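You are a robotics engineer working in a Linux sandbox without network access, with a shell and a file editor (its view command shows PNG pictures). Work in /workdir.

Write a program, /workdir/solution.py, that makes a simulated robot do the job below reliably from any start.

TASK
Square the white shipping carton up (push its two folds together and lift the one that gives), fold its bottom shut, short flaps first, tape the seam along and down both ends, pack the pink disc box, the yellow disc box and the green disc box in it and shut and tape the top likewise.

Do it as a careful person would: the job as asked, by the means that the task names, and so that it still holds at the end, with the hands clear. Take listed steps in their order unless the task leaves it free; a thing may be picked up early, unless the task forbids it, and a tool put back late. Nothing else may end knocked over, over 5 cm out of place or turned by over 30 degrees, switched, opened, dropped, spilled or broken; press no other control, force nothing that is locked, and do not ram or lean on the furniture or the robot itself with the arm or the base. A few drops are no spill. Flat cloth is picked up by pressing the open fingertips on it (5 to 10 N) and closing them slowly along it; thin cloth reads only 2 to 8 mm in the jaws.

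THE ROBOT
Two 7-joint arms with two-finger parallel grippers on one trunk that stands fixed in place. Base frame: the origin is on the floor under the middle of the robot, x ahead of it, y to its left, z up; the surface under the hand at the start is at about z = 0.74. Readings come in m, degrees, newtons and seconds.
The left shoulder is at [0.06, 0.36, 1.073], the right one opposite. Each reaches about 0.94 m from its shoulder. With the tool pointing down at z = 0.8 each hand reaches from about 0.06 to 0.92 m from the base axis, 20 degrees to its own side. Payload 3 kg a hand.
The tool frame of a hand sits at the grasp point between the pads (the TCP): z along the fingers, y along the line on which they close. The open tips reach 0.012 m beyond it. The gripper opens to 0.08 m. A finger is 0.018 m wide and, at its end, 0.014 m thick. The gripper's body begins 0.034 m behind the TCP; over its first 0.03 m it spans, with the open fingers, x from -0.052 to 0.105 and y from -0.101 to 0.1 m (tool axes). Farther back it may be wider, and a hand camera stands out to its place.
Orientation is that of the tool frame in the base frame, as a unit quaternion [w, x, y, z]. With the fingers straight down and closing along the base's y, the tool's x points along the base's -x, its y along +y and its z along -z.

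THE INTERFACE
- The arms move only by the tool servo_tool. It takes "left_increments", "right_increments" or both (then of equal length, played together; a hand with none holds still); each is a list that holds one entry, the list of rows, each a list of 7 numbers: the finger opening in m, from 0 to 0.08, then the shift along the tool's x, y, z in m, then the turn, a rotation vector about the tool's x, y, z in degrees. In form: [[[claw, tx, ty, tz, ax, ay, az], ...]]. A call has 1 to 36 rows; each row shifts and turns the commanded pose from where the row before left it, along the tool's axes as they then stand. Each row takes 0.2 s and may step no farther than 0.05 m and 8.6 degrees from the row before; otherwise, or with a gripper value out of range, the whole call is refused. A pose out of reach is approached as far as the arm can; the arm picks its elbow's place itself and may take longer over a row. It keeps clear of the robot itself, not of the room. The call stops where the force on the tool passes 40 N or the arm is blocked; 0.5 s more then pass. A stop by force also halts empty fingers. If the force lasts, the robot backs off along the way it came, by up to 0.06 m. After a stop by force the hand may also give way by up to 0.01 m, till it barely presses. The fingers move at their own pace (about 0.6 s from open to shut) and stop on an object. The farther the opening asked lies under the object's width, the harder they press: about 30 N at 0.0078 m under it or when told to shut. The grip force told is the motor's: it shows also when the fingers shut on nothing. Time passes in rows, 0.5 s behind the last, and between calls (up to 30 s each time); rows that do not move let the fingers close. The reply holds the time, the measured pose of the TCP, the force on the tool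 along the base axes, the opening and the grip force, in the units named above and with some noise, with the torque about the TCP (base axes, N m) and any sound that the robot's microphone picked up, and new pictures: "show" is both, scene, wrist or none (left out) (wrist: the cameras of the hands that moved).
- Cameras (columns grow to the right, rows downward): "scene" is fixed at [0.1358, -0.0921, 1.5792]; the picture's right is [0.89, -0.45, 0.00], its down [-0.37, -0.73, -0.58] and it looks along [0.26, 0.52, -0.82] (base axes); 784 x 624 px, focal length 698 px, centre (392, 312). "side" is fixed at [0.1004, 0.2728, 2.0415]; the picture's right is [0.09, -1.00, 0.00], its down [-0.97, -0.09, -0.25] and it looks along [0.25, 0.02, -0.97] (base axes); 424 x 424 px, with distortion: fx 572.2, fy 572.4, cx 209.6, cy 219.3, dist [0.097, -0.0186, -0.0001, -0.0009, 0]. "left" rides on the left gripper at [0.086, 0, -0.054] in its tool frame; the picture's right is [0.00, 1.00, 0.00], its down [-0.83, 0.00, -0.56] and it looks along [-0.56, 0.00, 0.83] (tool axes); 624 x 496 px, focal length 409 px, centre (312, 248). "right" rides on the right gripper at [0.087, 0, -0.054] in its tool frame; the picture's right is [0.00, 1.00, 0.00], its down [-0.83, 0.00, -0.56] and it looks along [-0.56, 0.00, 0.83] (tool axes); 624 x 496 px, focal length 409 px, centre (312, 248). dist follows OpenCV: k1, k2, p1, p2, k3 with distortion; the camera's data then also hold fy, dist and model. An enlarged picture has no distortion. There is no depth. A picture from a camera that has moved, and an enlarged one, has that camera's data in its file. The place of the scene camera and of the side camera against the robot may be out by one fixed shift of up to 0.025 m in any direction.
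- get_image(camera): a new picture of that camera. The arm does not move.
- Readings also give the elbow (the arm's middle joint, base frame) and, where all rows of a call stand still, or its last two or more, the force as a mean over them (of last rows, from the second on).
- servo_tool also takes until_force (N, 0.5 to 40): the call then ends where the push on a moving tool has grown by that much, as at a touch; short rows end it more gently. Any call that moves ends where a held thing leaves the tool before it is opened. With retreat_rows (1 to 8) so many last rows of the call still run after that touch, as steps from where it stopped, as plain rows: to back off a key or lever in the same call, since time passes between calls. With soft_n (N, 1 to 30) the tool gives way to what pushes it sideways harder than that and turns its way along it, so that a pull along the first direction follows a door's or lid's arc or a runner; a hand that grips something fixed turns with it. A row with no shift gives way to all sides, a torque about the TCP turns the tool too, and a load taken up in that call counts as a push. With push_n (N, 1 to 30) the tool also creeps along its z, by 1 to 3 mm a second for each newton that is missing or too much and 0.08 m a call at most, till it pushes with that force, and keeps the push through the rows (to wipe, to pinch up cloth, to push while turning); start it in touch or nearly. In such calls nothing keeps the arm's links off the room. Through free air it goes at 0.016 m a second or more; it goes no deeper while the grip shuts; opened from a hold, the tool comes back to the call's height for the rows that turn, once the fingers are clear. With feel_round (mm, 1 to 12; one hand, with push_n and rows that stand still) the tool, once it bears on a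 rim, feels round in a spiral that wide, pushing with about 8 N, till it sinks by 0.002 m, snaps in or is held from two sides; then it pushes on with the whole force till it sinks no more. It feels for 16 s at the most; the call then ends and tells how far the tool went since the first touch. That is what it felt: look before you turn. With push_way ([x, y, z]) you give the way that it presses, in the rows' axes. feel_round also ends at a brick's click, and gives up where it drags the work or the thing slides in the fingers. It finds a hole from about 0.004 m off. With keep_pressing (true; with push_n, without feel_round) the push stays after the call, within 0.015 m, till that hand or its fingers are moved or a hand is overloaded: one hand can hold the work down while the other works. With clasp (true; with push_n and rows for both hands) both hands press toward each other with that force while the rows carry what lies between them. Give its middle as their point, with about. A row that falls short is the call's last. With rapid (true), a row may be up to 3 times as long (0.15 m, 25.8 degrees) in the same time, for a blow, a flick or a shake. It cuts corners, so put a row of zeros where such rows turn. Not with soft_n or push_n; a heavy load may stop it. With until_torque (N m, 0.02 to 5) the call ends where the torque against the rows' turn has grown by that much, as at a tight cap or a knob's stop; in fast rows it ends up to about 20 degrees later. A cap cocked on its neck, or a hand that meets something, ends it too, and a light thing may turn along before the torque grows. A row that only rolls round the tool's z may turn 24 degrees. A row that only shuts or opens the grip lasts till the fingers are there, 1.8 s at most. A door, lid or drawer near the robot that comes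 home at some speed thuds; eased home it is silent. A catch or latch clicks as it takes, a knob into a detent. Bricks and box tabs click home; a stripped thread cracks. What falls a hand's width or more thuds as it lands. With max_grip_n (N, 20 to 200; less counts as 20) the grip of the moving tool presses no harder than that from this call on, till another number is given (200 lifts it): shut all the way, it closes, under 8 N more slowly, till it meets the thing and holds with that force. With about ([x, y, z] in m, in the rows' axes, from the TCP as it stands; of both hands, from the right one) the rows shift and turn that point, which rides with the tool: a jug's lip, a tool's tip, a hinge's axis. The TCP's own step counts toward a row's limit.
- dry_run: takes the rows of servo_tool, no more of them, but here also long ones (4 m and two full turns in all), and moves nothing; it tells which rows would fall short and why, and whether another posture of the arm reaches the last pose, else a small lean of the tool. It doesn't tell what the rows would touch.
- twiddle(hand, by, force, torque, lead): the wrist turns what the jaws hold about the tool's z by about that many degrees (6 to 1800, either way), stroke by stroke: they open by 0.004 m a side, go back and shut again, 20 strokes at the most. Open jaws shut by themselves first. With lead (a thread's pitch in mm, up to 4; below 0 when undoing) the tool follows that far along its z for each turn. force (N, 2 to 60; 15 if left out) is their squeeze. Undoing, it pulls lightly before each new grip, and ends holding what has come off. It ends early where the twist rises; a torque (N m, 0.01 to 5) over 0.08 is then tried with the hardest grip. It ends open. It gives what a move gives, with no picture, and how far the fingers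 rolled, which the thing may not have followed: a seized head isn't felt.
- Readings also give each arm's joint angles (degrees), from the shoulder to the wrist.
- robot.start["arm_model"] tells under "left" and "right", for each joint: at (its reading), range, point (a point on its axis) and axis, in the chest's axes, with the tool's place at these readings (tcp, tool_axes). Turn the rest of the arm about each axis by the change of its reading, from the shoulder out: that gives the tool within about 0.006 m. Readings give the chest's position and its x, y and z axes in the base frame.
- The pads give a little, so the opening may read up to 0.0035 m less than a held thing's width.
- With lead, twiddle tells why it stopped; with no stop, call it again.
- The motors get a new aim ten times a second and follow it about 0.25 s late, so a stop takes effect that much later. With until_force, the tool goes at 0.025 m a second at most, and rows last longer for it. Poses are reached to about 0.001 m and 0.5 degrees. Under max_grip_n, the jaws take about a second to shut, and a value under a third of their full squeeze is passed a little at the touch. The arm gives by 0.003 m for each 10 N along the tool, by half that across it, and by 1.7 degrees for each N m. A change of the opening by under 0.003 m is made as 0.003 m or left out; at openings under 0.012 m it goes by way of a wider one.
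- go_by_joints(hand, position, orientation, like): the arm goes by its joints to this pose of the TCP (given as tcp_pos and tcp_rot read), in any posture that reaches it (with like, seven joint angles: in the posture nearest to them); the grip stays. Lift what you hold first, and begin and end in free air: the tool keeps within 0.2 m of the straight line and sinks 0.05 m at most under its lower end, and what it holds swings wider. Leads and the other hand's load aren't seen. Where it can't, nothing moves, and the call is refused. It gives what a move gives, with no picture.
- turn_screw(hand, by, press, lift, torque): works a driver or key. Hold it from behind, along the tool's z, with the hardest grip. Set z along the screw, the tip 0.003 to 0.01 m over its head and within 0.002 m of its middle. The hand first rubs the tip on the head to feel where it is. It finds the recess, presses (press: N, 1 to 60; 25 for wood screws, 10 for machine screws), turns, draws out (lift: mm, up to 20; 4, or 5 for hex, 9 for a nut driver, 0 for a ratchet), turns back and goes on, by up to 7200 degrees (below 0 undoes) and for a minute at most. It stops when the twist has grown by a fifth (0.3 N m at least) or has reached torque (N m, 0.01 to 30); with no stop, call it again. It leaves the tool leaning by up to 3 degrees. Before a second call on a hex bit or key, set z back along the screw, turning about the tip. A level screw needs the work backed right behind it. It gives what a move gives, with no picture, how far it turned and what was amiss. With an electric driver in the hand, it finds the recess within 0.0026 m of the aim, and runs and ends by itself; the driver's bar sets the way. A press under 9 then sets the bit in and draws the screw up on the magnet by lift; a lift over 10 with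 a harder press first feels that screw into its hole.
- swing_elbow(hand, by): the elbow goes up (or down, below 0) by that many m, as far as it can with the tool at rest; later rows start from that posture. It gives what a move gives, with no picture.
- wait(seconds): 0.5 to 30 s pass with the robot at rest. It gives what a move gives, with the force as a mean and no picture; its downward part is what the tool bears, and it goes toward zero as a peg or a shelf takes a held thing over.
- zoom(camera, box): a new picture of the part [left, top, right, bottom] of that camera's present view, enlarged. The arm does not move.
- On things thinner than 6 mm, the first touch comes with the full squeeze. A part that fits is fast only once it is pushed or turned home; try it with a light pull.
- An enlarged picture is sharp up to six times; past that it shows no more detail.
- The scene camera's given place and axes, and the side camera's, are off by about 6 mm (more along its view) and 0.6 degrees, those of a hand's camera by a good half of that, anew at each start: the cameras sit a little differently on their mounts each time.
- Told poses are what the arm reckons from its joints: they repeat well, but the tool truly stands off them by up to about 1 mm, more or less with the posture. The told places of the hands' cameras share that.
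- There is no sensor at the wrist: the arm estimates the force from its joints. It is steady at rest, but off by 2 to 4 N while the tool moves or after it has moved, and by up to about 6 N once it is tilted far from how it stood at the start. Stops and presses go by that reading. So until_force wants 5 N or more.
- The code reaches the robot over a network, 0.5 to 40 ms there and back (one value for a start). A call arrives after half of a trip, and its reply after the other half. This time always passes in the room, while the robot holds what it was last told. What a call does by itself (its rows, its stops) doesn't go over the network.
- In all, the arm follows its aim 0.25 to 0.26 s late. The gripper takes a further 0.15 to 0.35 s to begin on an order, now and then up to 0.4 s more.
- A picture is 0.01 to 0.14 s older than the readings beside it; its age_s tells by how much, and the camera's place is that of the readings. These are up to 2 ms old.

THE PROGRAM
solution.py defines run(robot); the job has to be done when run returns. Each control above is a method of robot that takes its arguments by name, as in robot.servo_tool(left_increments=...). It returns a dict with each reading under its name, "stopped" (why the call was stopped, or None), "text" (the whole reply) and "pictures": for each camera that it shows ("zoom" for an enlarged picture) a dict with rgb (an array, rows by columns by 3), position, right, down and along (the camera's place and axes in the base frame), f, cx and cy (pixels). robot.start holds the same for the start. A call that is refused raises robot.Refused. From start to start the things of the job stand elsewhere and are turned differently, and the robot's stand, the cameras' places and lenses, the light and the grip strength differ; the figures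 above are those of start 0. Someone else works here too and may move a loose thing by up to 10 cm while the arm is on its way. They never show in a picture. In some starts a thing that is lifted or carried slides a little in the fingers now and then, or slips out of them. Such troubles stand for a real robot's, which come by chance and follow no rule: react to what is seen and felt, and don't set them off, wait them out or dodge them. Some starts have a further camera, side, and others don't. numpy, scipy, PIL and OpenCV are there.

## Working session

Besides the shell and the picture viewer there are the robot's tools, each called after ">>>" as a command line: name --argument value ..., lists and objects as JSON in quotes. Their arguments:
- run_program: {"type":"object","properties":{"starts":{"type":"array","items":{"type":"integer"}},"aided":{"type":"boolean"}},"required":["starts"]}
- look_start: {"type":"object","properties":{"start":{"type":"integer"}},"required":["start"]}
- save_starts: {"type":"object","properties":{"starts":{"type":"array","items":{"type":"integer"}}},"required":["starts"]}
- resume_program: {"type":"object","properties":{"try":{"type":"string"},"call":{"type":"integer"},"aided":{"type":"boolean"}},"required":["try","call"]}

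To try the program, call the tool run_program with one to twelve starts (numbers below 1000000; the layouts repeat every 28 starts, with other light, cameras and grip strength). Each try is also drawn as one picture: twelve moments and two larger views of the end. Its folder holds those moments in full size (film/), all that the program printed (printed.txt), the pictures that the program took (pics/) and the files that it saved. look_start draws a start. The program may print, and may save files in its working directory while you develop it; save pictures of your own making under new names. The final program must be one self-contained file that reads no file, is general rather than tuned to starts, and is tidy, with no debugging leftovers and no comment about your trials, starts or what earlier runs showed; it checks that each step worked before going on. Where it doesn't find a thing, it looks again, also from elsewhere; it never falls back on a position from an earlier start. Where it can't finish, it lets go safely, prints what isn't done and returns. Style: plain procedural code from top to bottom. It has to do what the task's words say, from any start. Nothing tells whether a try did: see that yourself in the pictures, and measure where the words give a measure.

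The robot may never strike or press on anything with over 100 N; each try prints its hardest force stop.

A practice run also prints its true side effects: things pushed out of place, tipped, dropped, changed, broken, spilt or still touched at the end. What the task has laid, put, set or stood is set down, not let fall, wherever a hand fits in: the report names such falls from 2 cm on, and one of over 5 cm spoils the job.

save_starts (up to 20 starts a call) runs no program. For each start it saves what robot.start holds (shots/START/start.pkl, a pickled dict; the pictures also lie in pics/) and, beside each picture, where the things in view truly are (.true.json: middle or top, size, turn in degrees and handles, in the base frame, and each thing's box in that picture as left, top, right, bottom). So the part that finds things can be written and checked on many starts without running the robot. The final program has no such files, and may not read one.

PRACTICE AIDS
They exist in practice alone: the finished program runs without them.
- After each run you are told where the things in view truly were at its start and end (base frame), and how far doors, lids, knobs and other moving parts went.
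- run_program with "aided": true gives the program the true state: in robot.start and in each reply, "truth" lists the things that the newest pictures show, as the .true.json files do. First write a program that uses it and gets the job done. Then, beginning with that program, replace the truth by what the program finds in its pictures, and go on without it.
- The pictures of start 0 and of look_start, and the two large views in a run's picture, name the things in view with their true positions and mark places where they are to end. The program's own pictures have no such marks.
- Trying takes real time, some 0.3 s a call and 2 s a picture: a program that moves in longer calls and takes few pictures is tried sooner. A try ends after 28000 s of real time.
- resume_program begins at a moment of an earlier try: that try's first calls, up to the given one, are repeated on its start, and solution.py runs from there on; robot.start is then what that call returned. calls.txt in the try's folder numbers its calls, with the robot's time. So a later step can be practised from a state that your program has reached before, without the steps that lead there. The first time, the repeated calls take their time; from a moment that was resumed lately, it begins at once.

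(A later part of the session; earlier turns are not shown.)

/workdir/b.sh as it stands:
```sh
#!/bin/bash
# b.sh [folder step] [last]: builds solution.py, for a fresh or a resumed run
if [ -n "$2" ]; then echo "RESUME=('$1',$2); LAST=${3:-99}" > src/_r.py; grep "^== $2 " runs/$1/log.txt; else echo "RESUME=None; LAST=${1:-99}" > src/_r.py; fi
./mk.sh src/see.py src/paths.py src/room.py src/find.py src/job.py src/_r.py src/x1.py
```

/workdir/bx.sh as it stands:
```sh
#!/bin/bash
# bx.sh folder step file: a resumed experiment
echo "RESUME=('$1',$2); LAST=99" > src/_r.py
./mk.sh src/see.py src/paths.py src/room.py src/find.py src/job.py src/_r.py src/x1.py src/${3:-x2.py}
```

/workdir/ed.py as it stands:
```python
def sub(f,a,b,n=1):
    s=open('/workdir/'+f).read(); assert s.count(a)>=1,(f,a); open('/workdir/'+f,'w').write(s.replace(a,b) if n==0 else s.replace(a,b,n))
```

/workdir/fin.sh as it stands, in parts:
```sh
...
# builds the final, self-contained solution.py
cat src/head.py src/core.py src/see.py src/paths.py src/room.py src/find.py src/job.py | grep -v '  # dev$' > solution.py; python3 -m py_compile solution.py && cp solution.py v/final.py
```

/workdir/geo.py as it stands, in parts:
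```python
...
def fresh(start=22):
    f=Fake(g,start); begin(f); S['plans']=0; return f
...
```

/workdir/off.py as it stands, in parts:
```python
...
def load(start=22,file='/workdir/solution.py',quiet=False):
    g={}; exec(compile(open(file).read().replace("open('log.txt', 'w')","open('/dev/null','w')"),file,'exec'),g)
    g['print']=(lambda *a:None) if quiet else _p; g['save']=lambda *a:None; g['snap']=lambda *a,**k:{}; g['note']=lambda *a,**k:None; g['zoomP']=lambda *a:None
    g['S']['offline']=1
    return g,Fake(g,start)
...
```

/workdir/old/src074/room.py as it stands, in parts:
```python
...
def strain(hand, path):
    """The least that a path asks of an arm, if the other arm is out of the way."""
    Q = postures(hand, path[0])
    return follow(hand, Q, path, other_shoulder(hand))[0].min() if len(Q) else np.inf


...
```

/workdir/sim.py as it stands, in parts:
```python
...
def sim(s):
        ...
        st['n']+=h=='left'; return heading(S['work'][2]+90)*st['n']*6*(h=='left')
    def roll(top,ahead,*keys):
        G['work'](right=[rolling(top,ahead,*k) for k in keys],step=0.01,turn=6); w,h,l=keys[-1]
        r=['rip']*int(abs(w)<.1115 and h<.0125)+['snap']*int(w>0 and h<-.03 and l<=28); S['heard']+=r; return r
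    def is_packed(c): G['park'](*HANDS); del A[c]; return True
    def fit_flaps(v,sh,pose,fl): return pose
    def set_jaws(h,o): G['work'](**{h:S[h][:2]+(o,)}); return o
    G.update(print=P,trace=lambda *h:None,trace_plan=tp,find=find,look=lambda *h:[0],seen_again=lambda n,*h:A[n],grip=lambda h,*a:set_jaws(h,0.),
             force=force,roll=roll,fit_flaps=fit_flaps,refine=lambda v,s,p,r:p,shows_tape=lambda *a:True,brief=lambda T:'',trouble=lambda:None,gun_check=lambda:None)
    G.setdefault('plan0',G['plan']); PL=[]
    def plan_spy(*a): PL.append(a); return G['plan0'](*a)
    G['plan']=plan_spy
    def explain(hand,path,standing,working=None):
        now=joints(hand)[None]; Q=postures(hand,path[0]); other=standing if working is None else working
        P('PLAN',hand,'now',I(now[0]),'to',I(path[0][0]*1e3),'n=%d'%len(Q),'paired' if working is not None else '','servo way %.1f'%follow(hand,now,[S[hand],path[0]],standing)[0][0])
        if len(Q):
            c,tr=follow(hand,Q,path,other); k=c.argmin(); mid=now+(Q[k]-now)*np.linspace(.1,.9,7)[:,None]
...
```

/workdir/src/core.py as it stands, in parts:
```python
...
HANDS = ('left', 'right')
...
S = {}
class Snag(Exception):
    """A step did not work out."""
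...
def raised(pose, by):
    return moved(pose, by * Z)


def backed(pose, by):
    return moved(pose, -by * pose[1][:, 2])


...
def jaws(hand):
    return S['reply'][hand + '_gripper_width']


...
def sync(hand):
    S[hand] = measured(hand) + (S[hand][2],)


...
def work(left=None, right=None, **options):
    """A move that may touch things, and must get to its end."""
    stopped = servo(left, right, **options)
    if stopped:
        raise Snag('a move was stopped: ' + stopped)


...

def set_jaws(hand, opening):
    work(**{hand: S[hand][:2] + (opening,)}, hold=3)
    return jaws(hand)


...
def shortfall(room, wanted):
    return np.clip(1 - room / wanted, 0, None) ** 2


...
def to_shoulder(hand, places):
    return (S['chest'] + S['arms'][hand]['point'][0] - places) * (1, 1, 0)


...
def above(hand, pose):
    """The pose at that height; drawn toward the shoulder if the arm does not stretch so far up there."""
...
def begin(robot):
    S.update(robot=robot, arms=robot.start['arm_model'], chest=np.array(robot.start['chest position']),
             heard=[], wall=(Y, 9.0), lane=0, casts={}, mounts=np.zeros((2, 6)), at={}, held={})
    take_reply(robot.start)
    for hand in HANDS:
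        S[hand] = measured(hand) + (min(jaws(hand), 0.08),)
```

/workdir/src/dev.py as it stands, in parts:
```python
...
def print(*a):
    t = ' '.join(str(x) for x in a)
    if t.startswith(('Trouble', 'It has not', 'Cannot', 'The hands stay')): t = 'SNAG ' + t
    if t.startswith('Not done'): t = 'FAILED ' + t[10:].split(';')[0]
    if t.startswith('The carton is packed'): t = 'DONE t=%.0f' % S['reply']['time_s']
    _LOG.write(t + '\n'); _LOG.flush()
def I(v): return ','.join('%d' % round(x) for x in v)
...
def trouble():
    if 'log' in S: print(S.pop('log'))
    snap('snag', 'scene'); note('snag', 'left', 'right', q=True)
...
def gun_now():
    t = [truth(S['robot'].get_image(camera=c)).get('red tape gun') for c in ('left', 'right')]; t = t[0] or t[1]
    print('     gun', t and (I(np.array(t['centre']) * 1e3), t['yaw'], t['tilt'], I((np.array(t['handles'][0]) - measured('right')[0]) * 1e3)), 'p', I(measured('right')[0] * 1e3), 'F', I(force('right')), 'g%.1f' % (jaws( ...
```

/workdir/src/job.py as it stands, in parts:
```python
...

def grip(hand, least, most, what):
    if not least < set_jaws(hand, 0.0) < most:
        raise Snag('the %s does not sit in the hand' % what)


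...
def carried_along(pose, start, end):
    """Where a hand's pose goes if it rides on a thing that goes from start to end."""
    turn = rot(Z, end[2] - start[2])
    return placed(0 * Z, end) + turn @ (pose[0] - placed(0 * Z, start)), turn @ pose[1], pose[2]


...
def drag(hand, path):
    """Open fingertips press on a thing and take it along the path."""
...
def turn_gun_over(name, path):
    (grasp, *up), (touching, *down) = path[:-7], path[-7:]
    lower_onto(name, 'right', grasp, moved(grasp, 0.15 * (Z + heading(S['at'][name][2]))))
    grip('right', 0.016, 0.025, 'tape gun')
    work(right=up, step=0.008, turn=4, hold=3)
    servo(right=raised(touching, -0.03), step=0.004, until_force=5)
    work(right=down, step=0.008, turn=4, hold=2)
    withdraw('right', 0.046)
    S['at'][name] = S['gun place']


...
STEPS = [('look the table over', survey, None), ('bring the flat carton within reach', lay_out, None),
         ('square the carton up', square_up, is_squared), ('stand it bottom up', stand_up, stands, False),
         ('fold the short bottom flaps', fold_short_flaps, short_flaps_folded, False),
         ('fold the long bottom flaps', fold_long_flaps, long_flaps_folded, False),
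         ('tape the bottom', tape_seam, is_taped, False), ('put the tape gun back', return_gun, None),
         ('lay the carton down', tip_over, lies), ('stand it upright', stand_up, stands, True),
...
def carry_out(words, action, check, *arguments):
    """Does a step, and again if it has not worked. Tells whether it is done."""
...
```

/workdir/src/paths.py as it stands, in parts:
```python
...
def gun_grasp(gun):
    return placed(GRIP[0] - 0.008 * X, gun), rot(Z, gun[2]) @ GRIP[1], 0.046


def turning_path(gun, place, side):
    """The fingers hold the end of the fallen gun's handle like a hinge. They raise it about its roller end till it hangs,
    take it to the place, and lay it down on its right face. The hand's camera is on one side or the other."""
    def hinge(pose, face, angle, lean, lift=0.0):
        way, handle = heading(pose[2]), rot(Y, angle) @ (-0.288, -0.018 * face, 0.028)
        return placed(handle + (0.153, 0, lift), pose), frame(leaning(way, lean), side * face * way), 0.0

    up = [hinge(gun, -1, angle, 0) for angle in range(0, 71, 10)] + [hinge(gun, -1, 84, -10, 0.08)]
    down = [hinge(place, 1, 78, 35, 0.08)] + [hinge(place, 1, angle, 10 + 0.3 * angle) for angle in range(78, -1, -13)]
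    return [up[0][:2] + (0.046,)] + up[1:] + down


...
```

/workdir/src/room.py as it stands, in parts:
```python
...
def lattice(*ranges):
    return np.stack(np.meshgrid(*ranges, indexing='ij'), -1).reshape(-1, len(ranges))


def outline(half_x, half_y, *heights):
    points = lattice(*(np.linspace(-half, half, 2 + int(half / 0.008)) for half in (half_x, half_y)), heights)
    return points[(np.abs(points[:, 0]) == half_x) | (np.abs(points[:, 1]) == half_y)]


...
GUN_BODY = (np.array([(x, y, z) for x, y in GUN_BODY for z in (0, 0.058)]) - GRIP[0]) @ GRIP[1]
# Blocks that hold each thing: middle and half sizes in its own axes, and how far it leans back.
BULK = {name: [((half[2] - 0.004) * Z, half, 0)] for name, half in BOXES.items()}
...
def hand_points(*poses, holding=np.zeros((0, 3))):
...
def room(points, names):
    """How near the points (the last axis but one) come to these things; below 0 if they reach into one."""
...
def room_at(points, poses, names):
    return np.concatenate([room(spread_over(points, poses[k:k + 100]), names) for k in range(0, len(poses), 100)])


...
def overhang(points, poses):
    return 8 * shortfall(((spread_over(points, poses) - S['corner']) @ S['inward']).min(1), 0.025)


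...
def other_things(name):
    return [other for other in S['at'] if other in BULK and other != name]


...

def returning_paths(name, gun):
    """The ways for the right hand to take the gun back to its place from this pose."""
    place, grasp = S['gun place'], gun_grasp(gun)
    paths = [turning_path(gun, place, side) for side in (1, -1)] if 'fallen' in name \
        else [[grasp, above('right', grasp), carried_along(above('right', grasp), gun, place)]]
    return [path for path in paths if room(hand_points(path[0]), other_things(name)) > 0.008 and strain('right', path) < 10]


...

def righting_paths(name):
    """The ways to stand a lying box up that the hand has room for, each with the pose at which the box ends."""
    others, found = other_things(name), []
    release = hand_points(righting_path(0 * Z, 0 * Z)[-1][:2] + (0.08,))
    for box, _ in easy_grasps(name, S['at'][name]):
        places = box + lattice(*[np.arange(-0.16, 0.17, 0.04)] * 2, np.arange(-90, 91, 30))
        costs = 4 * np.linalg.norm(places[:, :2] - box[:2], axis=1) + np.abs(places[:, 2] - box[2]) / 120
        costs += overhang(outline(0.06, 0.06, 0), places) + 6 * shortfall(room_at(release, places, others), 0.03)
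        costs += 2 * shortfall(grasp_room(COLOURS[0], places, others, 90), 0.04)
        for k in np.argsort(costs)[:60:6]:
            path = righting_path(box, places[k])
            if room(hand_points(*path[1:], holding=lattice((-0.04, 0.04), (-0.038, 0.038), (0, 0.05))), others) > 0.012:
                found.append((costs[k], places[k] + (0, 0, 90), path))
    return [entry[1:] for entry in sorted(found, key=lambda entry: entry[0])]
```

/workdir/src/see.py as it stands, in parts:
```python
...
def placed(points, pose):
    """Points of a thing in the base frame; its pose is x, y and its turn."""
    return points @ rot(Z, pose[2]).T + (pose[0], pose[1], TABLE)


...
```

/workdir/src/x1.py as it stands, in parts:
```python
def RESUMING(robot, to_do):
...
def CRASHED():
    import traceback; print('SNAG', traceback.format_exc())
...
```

View /workdir/runs/101_start81/film.png

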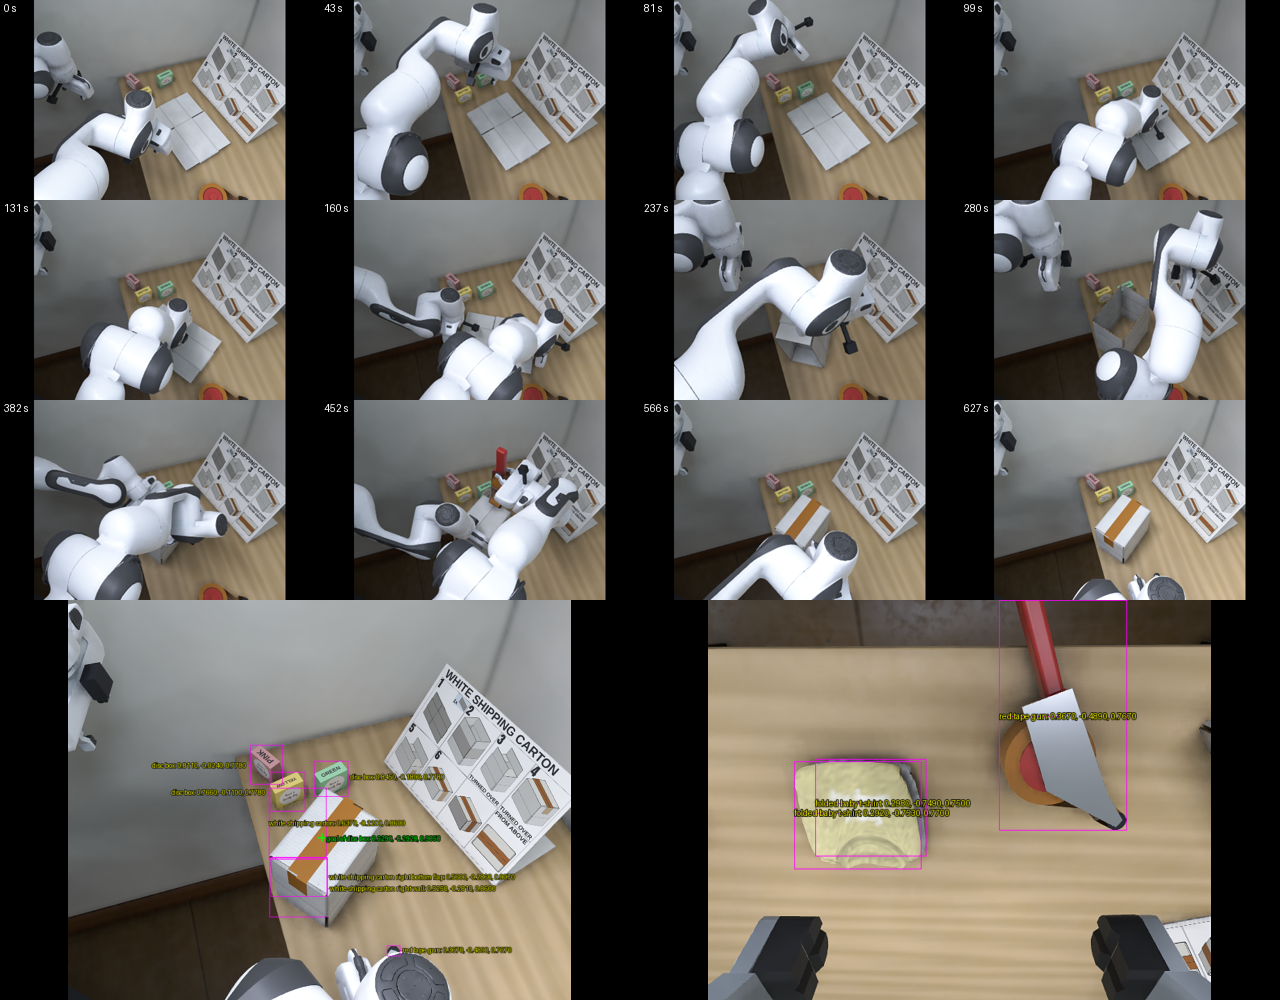

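```bash
cd /workdir; python3 - <<'E'
import pickle,cv2,numpy as np
ims=[]
for n in (21,22,23,24):
    p,T,K=pickle.load(open('/workdir/runs/101_start81/g%d.pkl'%n,'rb')); ims+=[cv2.resize(v['rgb'][...,::-1],(560,445)) for v in p.values()]
cv2.imwrite('v/a.png',np.vstack([np.hstack(ims[:2]),np.hstack(ims[2:4])]))
E
tail -32 runs/101_start81/calls.txt | cut -c1-30 | tr '\n' ';'; python3 -c "
import json,glob
for f in glob.glob('shots/81/pics/*.true.json'):
    for t in json.load(open(f)) if isinstance(json.load(open(f)),list) else json.load(open(f)).get('things',[]):
        if 'shirt' in t['name']: print(f[-20:],t)
" | cut -c1-220
```

```text
205 550.9 s servo_tool;206 551.6 s servo_tool;207 552.4 s servo_tool;208 552.4 s get_image;209 552.4 s get_image;210 555.6 s servo_tool;211 559.4 s servo_tool;212 559.4 s get_image;213 560.2 s servo_tool;214 565.6 s go_by_joints;215 566.3 s servo_tool;216 566.3 s get_image;217 570.1 s go_by_joints;218 571.4 s servo_tool;219 571.4 s get_image;220 573.9 s servo_tool;221 574.0 s get_image;222 577.4 s servo_tool;223 580.7 s servo_tool;224 582.4 s servo_tool;225 590.2 s servo_tool;226 597.9 s servo_tool;227 604.3 s servo_tool;228 609.2 s servo_tool;229 617.8 s servo_tool;230 619.2 s servo_tool;231 619.2 s get_image;232 620.0 s servo_tool;233 620.7 s servo_tool;234 625.0 s go_by_joints;235 627.0 s servo_tool;236 627.0 s get_image;
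```

View /workdir/v/a.png

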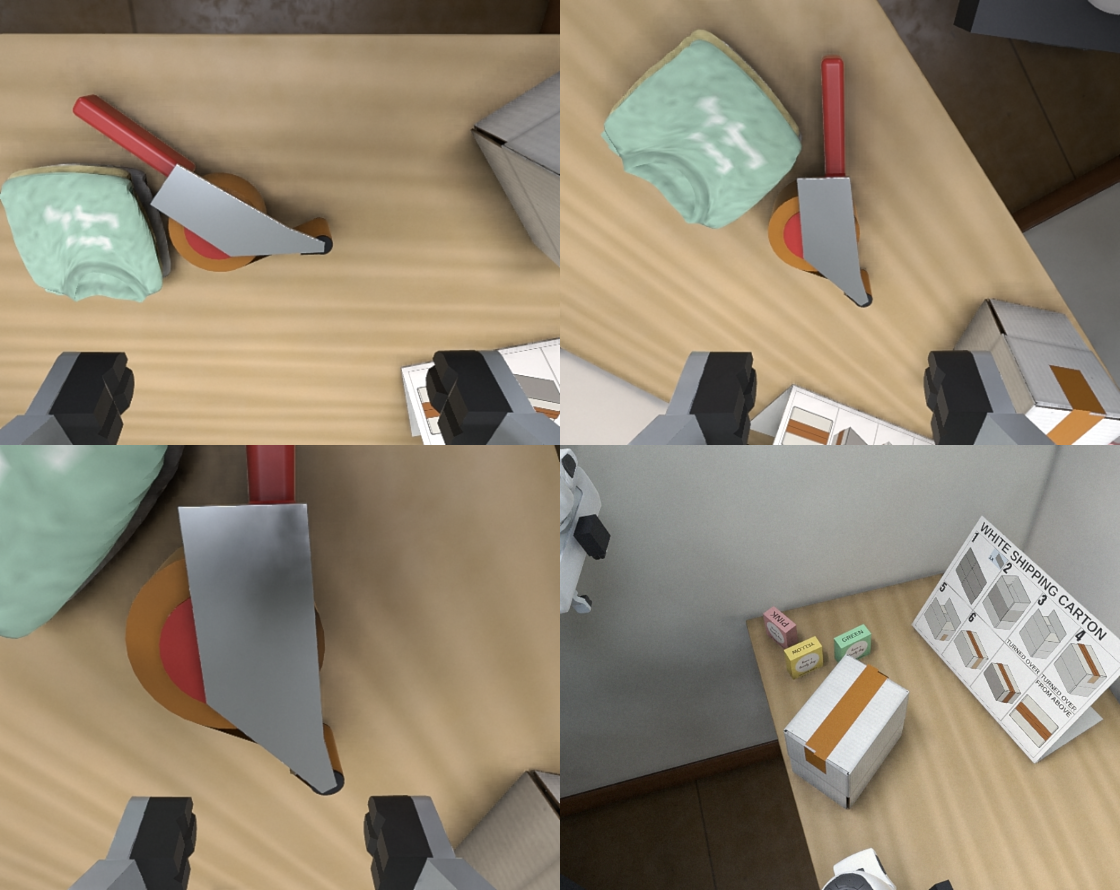

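```bash
cd /workdir; python3 - <<'E'
from ed import sub
sub('src/paths.py',"[hinge(gun, -1, 84, -10, 0.08)]","[hinge(gun, -1, 84, 15, 0.09)]")
sub('src/paths.py',"[hinge(place, 1, 78, 35, 0.08)] + [hinge(place, 1, angle, 10 + 0.3 * angle)","[hinge(place, 1, 78, 35, 0.09)] + [hinge(place, 1, angle, 0.45 * angle)")
sub('src/paths.py',"""    take it to the place, and lay it down on its right face. The hand's camera is on one side or the other.""","""    take it to the place, lean it forward and lay it down on its right face. The hand's camera is on one side or the other.""")
sub('src/job.py',"raised(touching, -0.03)","raised(touching, -0.04)")
old=open('src/room.py').read(); a=old.index('def returning_paths'); b=old.index('def righting_paths')
open('src/room.py','w').write(old[:a]+'''def is_cramped(path):
    """The right wrist would come too near its own shoulder."""
    return min(np.linalg.norm(to_shoulder('right', backed(pose, 0.25)[0])) for pose in path) < 0.34


def returning_paths(name, gun):
    """The ways for the right hand to take the gun from this pose back to its place or, if it has to be turned over, near it."""
    place, grasp, others = S['gun place'], gun_grasp(gun), other_things(name)
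    paths = [[grasp, above('right', grasp), carried_along(above('right', grasp), gun, place)]]
    if 'fallen' in name:
        places = [np.r_[placed(by * X, place)[:2], place[2]] for by in (0, 0.04, 0.08)]
        paths = [turning_path(gun, at, side) for at in places for side in (1, -1) if room(placed(GUN_OUTLINE, at), others) > -0.02]
    return [path for path in paths if not is_cramped(path) and room(hand_points(path[0]), others) > 0.008 and strain('right', path) < 10]


def handier_place(name):
    """A pose near its own place that the gun can be dragged to, and from which it can be taken."""
    gun, place = S['at'][name], S['gun place']
    poses = np.r_[place[:2], gun[2]] + lattice(*[np.arange(-0.12, 0.13, 0.03)] * 2, np.arange(-90, 91, 30))
    body = placed(GUN_OUTLINE, np.zeros(3))
    costs = 12 * np.linalg.norm(poses[:, :2] - place[:2], axis=1) + np.abs(poses[:, 2] - gun[2]) / 45
    costs += 6 * shortfall(room_at(body, poses, other_things(name)), 0.03) + overhang(outline(0.09, 0.05, 0), poses)
    for pose in poses[np.argsort(costs)[:120]]:
        if all(returning_paths(name, pose + off * X) for off in (-0.015, 0.015)):
            return pose
    raise Snag('the tape gun lies where it cannot be taken')


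'''+old[b:])
sub('src/room.py','''# Blocks that hold''','''GUN_OUTLINE = outline(0.153, 0.055, 0.03)
# Blocks that hold''')
sub('src/job.py','''    work(right=up, step=0.008, turn=4, hold=3)
''','''    work(right=up, step=0.008, turn=4, hold=3)
    gun_now()  # dev
''')
E
cat > src/x2.py <<'E'
def run(robot):
    begin(robot); RESUMING(robot, list(STEPS))
    for h in HANDS: sync(h); S[h] = S[h][:2] + (min(jaws(h), 0.08),)
    S['held'] = {}; S['gun place'] = S['at']['tape gun']
    try: print(carry_out('gun', return_gun, None))
    except Exception: CRASHED(); trouble()
E
cat > t29.py <<'E'
from t5 import *
import geo; G=geo.g
L=pickle.load(open('v/layouts.pkl','rb'))
def job(s):
    f=fresh(s); S.update(L[s]); S['at']=dict(L[s]['at']); S['offline']=1; A=S['at']; del A['flat carton']; rng=np.random.default_rng(s); S['lead']='left'
    home=S['gun place']=A.pop('tape gun'); o='%d %s:'%(s,I(home*(1e3,1e3,1))); t=time.time()
    for n in ('fallen tape gun','fallen tape gun','fallen tape gun','tape gun'):
        A[n]=home+rng.normal(0,1,3)*(.07,.06,80)+(0,0,180*rng.integers(2))
        try: o+=' ok' if returning_paths(n,A[n]) else ' drag(%s)'%I((handier_place(n)-np.r_[home[:2],A[n][2]])*(1e3,1e3,1))
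        except Snag: o+=' NONE'
        del A[n]
    return o+' %.0fs'%(time.time()-t)
if __name__=='__main__':
    with Pool(2) as P: print('\n'.join(P.map(job,range(28))))
E
python3 t29.py; ./bx.sh 096_start81 6
```

```text
0 470,-81,-4: ok ok ok ok 3s
1 688,-159,-5: drag(-30,0,0) ok drag(-30,0,0) ok 25s
2 659,-159,31: ok drag(0,0,0) drag(0,0,0) ok 7s
3 520,-198,3: ok drag(0,30,0) ok ok 4s
4 589,-136,10: ok ok ok drag(30,-30,0) 4s
5 615,-109,6: ok ok ok ok 3s
6 626,-115,23: drag(0,0,0) ok drag(0,0,0) ok 8s
7 619,-191,36: ok ok ok ok 3s
8 492,-641,-49: ok ok ok ok 3s
9 611,-92,2: ok drag(0,0,0) ok drag(0,0,-30) 7s
10 616,-162,17: ok ok ok ok 3s
11 523,-144,17: ok ok ok ok 3s
12 630,-136,5: ok drag(0,0,0) ok ok 5s
13 560,-207,-10: ok ok ok ok 3s
14 615,-102,-2: ok ok ok ok 3s
15 561,-201,11: ok ok ok drag(0,0,-30) 4s
16 745,-212,5: ok drag(-30,0,0) ok ok 10s
17 573,-141,-6: ok ok ok ok 3s
18 654,-230,30: ok drag(0,0,0) ok ok 6s
19 611,-105,31: ok ok ok ok 3s
20 565,-99,9: ok ok ok ok 3s
21 560,-163,9: ok ok ok ok 3s
22 589,-186,10: ok ok ok ok 3s
23 780,-207,-8: drag(-60,-30,0) drag(0,0,30) drag(-60,-30,0) ok 65s
24 673,-150,15: ok ok ok ok 3s
25 435,-573,-38: ok ok drag(30,0,0) ok 1s
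26 572,-144,-10: ok ok ok drag(0,0,-30) 4s
27 557,-180,3: drag(0,0,0) ok ok ok 3s
```

>>> resume_program --try "096_start81" --call 205 --aided true

```text
start 81: the program ran to its end; ended at 686 s after 56 calls; force stops 0; side effects: none; picture: runs/102_start81/film.png
truly, at the start (base frame, m): white shipping carton middle [0.755, -0.305, 0.741], turned -120.0 degrees; disc box middle [0.811, -0.024, 0.778], turned 73.0 degrees; white shipping carton inside top [0.717, -0.283, 0.813], turned -120.0 degrees; disc box middle [0.766, -0.11, 0.778], turned 147.0 degrees; disc box middle [0.906, -0.153, 0.778], turned -31.0 degrees; white shipping carton back bottom flap middle [0.611, -0.383, 0.75], turned to 0.0 degrees (shut 90.0, open 0.0); white shipping carton right bottom flap middle [0.599, -0.411, 0.744], turned to -0.0 degrees (shut 90.0, open 0.0); white shipping carton front bottom flap middle [0.681, -0.262, 0.741], turned to 0.0 degrees (shut 90.0, open 0.0); white shipping carton left bottom flap middle [0.699, -0.238, 0.747], turned to 0.0 degrees (shut 90.0, open 0.0); white shipping carton back wall middle [0.685, -0.426, 0.75], turned to 178.0 degrees (shut 90.0, open 0.0); white shipping carton right wall middle [0.67, -0.452, 0.744], turned to 2.0 degrees (shut 90.0, open 0.0); red tape gun middle [0.435, -0.573, 0.769], turned -38.0 degrees; white shipping carton left wall middle [0.77, -0.279, 0.747], turned to 2.0 degrees (shut 90.0, open 0.0); white shipping carton back top flap middle [0.759, -0.469, 0.75], turned to 0.0 degrees (shut 90.0, open 0.0); white shipping carton front top flap middle [0.829, -0.348, 0.741], turned to 0.0 degrees (shut 90.0, open 0.0)
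truly, at the end (base frame, m): white shipping carton middle [0.637, -0.22, 0.86], turned 174.0 degrees; disc box middle [0.811, -0.024, 0.778], turned 73.0 degrees; white shipping carton inside top [0.629, -0.292, 0.905], turned 174.0 degrees; disc box middle [0.766, -0.11, 0.778], turned 147.0 degrees; disc box middle [0.845, -0.189, 0.778], turned -31.0 degrees; red tape gun middle [0.434, -0.575, 0.769], turned -40.0 degrees; folded baby t-shirt middle [0.295, -0.75, 0.79], turned -135.0 degrees; folded baby t-shirt middle [0.292, -0.753, 0.77], turned -134.0 degrees; folded baby t-shirt middle [0.298, -0.749, 0.75], turned -136.0 degrees; white shipping carton back wall middle [0.615, -0.362, 0.86], turned to 92.7 degrees (shut 90.0, open 0.0); white shipping carton back top flap middle [0.616, -0.361, 0.775], turned to 1.4 degrees (shut 90.0, open 0.0); white shipping carton right wall middle [0.525, -0.281, 0.86], turned to 87.3 degrees (shut 90.0, open 0.0); white shipping carton right top flap middle [0.526, -0.281, 0.778], turned to 1.0 degrees (shut 90.0, open 0.0); white shipping carton right bottom flap middle [0.56, -0.286, 0.907], turned to 89.8 degrees (shut 90.0, open 0.0); white shipping carton back bottom flap middle [0.619, -0.327, 0.91], turned to 89.9 degrees (shut 90.0, open 0.0); white shipping carton front bottom flap middle [0.633, -0.256, 0.91], turned to 90.1 degrees (shut 90.0, open 0.0)
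truly, parts that move: white shipping carton back bottom flap turns from 90 (shut) to 0 (open) degrees: 0 at the start, 0 to 89.9 on the way, 89.9 at the end; white shipping carton right bottom flap turns from 90 (shut) to 0 (open) degrees: -0 at the start, -0 to 89.8 on the way, 89.8 at the end; white shipping carton front bottom flap turns from 90 (shut) to 0 (open) degrees: 0 at the start, 0 to 90.1 on the way, 90.1 at the end; white shipping carton left bottom flap turns from 90 (shut) to 0 (open) degrees: 0 at the start, 0 to 89.8 on the way, 89.8 at the end; white shipping carton back wall turns from 90 (shut) to 0 (open) degrees: 178 at the start, 92.7 to 178 on the way, 92.7 at the end; white shipping carton right wall turns from 90 (shut) to 0 (open) degrees: 2 at the start, 2 to 87.3 on the way, 87.3 at the end; white shipping carton left wall turns from 90 (shut) to 0 (open) degrees: 2 at the start, 2 to 87.3 on the way, 87.3 at the end; white shipping carton back top flap turns from 90 (shut) to 0 (open) degrees: 0 at the start, 0 to 1.4 on the way, 1.4 at the end
```

```bash
cd /workdir; cut -c1-150 runs/102_start81/log.txt; python3 - <<'E'
from ed import sub
sub('src/job.py','''    gun_now()  # dev
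''','')
sub('sim.py',"gun_check=lambda:None)","gun_check=lambda:None,gun_now=lambda:None)")
E
nohup python3 sim.py $(seq 0 27) > v/sim_b.txt 2>&1 &
python3 - <<'E'
import pickle,glob,numpy as np,re
n=0
for d in sorted(glob.glob('/workdir/runs/0[89]*_start*')):
    try: log=open(d+'/log.txt').read()
    except: continue
    if '== 0 ' not in log: continue
    n+=1; prev={}; 
    steps=[(int(k),int(g)) for k,g in re.findall(r'== (\d+) .* g=(\d+)',log)]
    for f in sorted(glob.glob(d+'/g*.pkl')):
        g=int(f[-6:-4]) if f[-7]=='g' else int(f[-7:-4]); k=max(s for s,gg in steps if gg<g)
        p,T,K=pickle.load(open(f,'rb'))
        t=T.get('red tape gun')
        if t and t['tilt']<1 and t['centre'][2]<.772:
            c=np.array(t['centre'])
            if 'gun' in prev and np.linalg.norm(c-prev['gun'])>.012 and 'left the tool' not in log: print(d[-11:],'gun moved in step',k,prev['gun'],c)
            prev['gun']=c
        if g<=3 and 'C' in T and k<=1:
            c=np.array(T['C']['centre'])
            if 'C' in prev and g==2 and np.linalg.norm(c-prev['C'])>.005: print(d[-11:],'carton moved',g,prev['C'],c)
            prev['C']=c
        for b in T.get('boxes',[]):
            c=np.array(b['centre']); B=prev.setdefault('B',[])
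            if c[2]<.78 and all(np.linalg.norm(c-o)>.012 for o in B):
                B.append(c)
                if len(B)>3+log.count('shift') and 'left the tool' not in log: print(d[-11:],'box moved in step',k,c)
print(n)
E
```

```text
== 6 gun t=551 call=139 g=18 cpu=0
  see falltapegun 351,-621,7 q0.71 err -1,1,-1
   shift gun 351,-621,7 461,-602,7
  again falltapegun 355,-623,8 q0.68 err 3,-1,0
  see falltapegun 459,-601,8 q0.74 err 0,1,0
  again falltapegun 457,-602,7 q0.90 err -2,0,-1
  again falltapegun 457,-600,6 q0.79 err -2,2,-2
     gun ('596,-709,978', -58.0, 89, '8,-6,-46') p 576,-714,1117 F 0,-1,-4 g22.0
  see tapegun 493,-626,321 q0.85 err -1,1,0
  again tapegun 493,-625,321 q0.96 err -1,2,0
  again tapegun 495,-625,320 q0.85 err 1,2,-1
   gun: tcp in gun axes [-32.4 -17.4  31.7] tilt 0 yaw off 0.2 grip 39.1 told [-28.  -18.5  52. ]
[down] t=683.0 | R p=398,-568,772 e=0,0,0 F=-1,-4,-2 g=22.0
True
41
```

```bash
cd /workdir; python3 - <<'E'
from ed import sub
sub('src/core.py','''def set_jaws(hand, opening):
    work(**{hand: S[hand][:2] + (opening,)}, hold=3)''','''def set_jaws(hand, opening, squeeze=200):
    work(**{hand: S[hand][:2] + (opening,)}, hold=3, max_grip_n=squeeze)''')
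sub('src/job.py','''def grip(hand, least, most, what):
    if not least < set_jaws(hand, 0.0) < most:''','''def grip(hand, least, most, what, squeeze=200):
    if not least < set_jaws(hand, 0.0, squeeze) < most:''')
sub('src/job.py',"grip('right', 0.016, 0.025, 'tape gun')","grip('right', 0.016, 0.025, 'tape gun', squeeze=20)")
sub('src/job.py','''    work(right=up, step=0.008, turn=4, hold=3)
''','''    work(right=up, step=0.008, turn=4, hold=3)
    gun_now()  # dev
''')
E
./bx.sh 096_start81 6
```

```text
(no output)
```

>>> resume_program --try "096_start81" --call 205 --aided true

```text
start 81: the program ran to its end; ended at 688 s after 56 calls; force stops 0; side effects: none; picture: runs/103_start81/film.png
truly, at the start (base frame, m): white shipping carton middle [0.755, -0.305, 0.741], turned -120.0 degrees; disc box middle [0.811, -0.024, 0.778], turned 73.0 degrees; white shipping carton inside top [0.717, -0.283, 0.813], turned -120.0 degrees; disc box middle [0.766, -0.11, 0.778], turned 147.0 degrees; disc box middle [0.906, -0.153, 0.778], turned -31.0 degrees; white shipping carton back bottom flap middle [0.611, -0.383, 0.75], turned to 0.0 degrees (shut 90.0, open 0.0); white shipping carton right bottom flap middle [0.599, -0.411, 0.744], turned to -0.0 degrees (shut 90.0, open 0.0); white shipping carton front bottom flap middle [0.681, -0.262, 0.741], turned to 0.0 degrees (shut 90.0, open 0.0); white shipping carton left bottom flap middle [0.699, -0.238, 0.747], turned to 0.0 degrees (shut 90.0, open 0.0); white shipping carton back wall middle [0.685, -0.426, 0.75], turned to 178.0 degrees (shut 90.0, open 0.0); white shipping carton right wall middle [0.67, -0.452, 0.744], turned to 2.0 degrees (shut 90.0, open 0.0); red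 tape gun middle [0.435, -0.573, 0.769], turned -38.0 degrees; white shipping carton left wall middle [0.77, -0.279, 0.747], turned to 2.0 degrees (shut 90.0, open 0.0); white shipping carton back top flap middle [0.759, -0.469, 0.75], turned to 0.0 degrees (shut 90.0, open 0.0); white shipping carton front top flap middle [0.829, -0.348, 0.741], turned to 0.0 degrees (shut 90.0, open 0.0)
truly, at the end (base frame, m): white shipping carton middle [0.637, -0.22, 0.86], turned 174.0 degrees; disc box middle [0.811, -0.024, 0.778], turned 73.0 degrees; white shipping carton inside top [0.629, -0.292, 0.905], turned 174.0 degrees; disc box middle [0.766, -0.11, 0.778], turned 147.0 degrees; disc box middle [0.845, -0.189, 0.778], turned -31.0 degrees; red tape gun middle [0.432, -0.574, 0.769], turned -39.0 degrees; folded baby t-shirt middle [0.295, -0.75, 0.79], turned -135.0 degrees; folded baby t-shirt middle [0.292, -0.753, 0.77], turned -134.0 degrees; folded baby t-shirt middle [0.298, -0.749, 0.75], turned -136.0 degrees; white shipping carton back wall middle [0.615, -0.362, 0.86], turned to 92.7 degrees (shut 90.0, open 0.0); white shipping carton back top flap middle [0.616, -0.361, 0.775], turned to 1.4 degrees (shut 90.0, open 0.0); white shipping carton right wall middle [0.525, -0.281, 0.86], turned to 87.3 degrees (shut 90.0, open 0.0); white shipping carton right top flap middle [0.526, -0.281, 0.778], turned to 1.0 degrees (shut 90.0, open 0.0); white shipping carton right bottom flap middle [0.56, -0.286, 0.907], turned to 89.8 degrees (shut 90.0, open 0.0); white shipping carton back bottom flap middle [0.619, -0.327, 0.91], turned to 89.9 degrees (shut 90.0, open 0.0); white shipping carton front bottom flap middle [0.633, -0.256, 0.91], turned to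 90.1 degrees (shut 90.0, open 0.0)
truly, parts that move: white shipping carton back bottom flap turns from 90 (shut) to 0 (open) degrees: 0 at the start, 0 to 89.9 on the way, 89.9 at the end; white shipping carton right bottom flap turns from 90 (shut) to 0 (open) degrees: -0 at the start, -0 to 89.8 on the way, 89.8 at the end; white shipping carton front bottom flap turns from 90 (shut) to 0 (open) degrees: 0 at the start, 0 to 90.1 on the way, 90.1 at the end; white shipping carton left bottom flap turns from 90 (shut) to 0 (open) degrees: 0 at the start, 0 to 89.8 on the way, 89.8 at the end; white shipping carton back wall turns from 90 (shut) to 0 (open) degrees: 178 at the start, 92.7 to 178 on the way, 92.7 at the end; white shipping carton right wall turns from 90 (shut) to 0 (open) degrees: 2 at the start, 2 to 87.3 on the way, 87.3 at the end; white shipping carton left wall turns from 90 (shut) to 0 (open) degrees: 2 at the start, 2 to 87.3 on the way, 87.3 at the end; white shipping carton back top flap turns from 90 (shut) to 0 (open) degrees: 0 at the start, 0 to 1.4 on the way, 1.4 at the end
```

```bash
cd /workdir; cut -c1-150 runs/$(ls runs | tail -1)/log.txt | grep -v again; sleep 500; cut -c1-200 v/sim_b.txt
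```

```text
== 6 gun t=551 call=139 g=18 cpu=0
  see falltapegun 351,-620,7 q0.75 err -1,2,-1
   shift gun 351,-620,7 461,-602,7
  see falltapegun 459,-602,7 q0.75 err 1,0,-1
     gun ('627,-734,989', -40.0, 72, '19,-15,-40') p 574,-714,1118 F 0,-1,-4 g22.0
  see tapegun 494,-623,320 q0.85 err 0,2,-1
   gun: tcp in gun axes [-32.3 -17.6  32.2] tilt 0 yaw off -0.0 grip 39.2 told [-28.  -18.5  52. ]
[down] t=684.3 | R p=396,-567,772 e=0,0,0 F=-1,-3,-4 g=22.0
True
 0 ok 81s | W 429,138,0 0.7+3.2 F 435,195,15 4.4+3.4 R24 R25 | 
 1 ok 49s | W 541,98,0 0.3+0.1 F 559,94,-15 0.7+1.1 R33 R25 | 
 2 ok 54s | W 559,104,0 0.4+0.2 F 592,152,-20 2.2+0.9 pink 604,334,118 R24 R25 | 
 3 ok 63s | [0]SNAG elbow 6,-70,-13,165,-12,85,3 [0]SNAG elbow 6,-70,-13,165,-12,85,3 [0]SNAG elbow 6,-70,-13,165,-12,85,3 W 494,51,0 0.6+0.7 F 445,91,5 1.2+1.1 R24 R25 pink 402,461,150 | 
 4 ok 51s | W 528,126,0 0.1+0.2 F 555,180,-10 1.0+1.1 R43 R25 | 
 5 ok 60s | W 512,109,0 0.0+0.3 F 445,98,5 1.2+1.2 R24 R25 green 529,583,-122 | 
 6 ok 45s | W 511,118,6 0.1+0.5 F 483,160,15 1.5+1.0 R24 R25 | 
 7 ok 61s | W 505,75,0 0.2+0.4 F 430,90,5 0.4+1.0 R24 R25 green 446,505,14 | 
 8 ok 115s | W 628,-254,-12 7.3+1.7 F 565,-327,-25 1.5+1.6 green 912,-94,-53 R24 R45 pink 757,-81,158 yellow 874,-200,93 green 852,-94,-53 | 
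 9 ok 82s | W 533,147,0 0.2+0.3 F 530,165,-25 2.4+1.7 pink 486,357,166 R33 R25 yellow 608,516,-154 | 
10 ok 71s | W 588,102,0 0.7+0.4 F 555,135,-25 2.3+1.4 yellow 520,247,-56 R24 R25 pink 528,449,-24 | 
11 ok 62s | W 559,115,0 0.3+0.2 F 664,223,0 2.6+1.1 green 679,365,43 R24 R25 yellow 470,312,47 | 3:wall=2
12 ok 51s | W 546,102,0 0.1+0.1 F 519,136,10 1.3+0.9 R24 R25 pink 534,450,178 | 
13 ok 61s | W 530,84,0 0.3+0.1 F 470,75,5 1.0+1.0 R24 R25 yellow 510,474,35 | 
14 ok 53s | W 562,111,0 0.3+0.2 F 599,211,-15 1.6+1.1 R24 R25 yellow 597,514,-165 | 
15 ok 48s | W 527,83,0 0.3+0.1 F 440,92,5 0.6+1.0 R24 R25 | 
16 ok 57s | W 537,99,0 0.3+0.1 F 525,60,0 0.1+0.9 R24 R25 pink 677,457,-19 | 11:wall=3
17 ok 61s | W 509,90,0 0.1+0.3 F 526,132,-30 1.8+1.1 R33 R25 pink 474,536,153 yellow 683,506,26 | 11:wall=3
18 ok 43s | W 533,89,0 0.1+0.1 F 477,84,1 -0.9+1.1 R24 R25 | 
```

```bash
cd /workdir; while pgrep -f "sim.py" >/dev/null; do sleep 10; done; tail -9 v/sim_b.txt | cut -c1-200; python3 - <<'E'
from ed import sub
sub('src/job.py','''    gun_now()  # dev
''','')
sub('sim.py',"def set_jaws(h,o):","def set_jaws(h,o,*a):")
E
./b.sh
```

```text
19 ok 63s | W 532,141,0 0.1+0.3 F 558,207,-20 1.2+1.2 R33 R25 | 
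20 ok 76s | W 502,124,0 0.2+0.5 F 565,220,-25 3.3+1.6 yellow 600,391,64 R33 R25 pink 623,484,180 | 
21 ok 56s | W 525,102,0 0.1+0.2 F 500,119,-35 2.0+1.1 R43 R25 | 0:wall=0
22 ok 48s | W 525,88,0 0.2+0.2 F 554,140,-10 0.6+1.0 R43 R25 | 6:rlim2=-6 12:wall=3
23 ok 59s | W 559,97,0 0.4+0.1 F 532,54,0 0.4+0.9 R24 R25 pink 558,343,23 yellow 670,312,-9 | 
24 ok 39s | W 552,97,0 0.3+0.1 F 494,55,0 0.8+0.9 R24 R25 | 
25 ok 153s | W 638,-265,-6 6.5+1.8 F 655,-273,-10 1.5+2.1 yellow 766,-110,147 green 906,-153,-31 R43 R45 pink 811,-24,73 yellow 726,-90,147 green 806,-153,-31 | 1:rrank=13.2 3:rlim4=-72 9:rlim1=-5
26 ok 43s | W 528,106,0 0.1+0.2 F 570,175,-15 1.1+0.9 R43 R25 | 
27 ok 64s | W 487,95,0 0.2+0.8 F 475,110,5 0.9+1.3 R24 R25 | 
```

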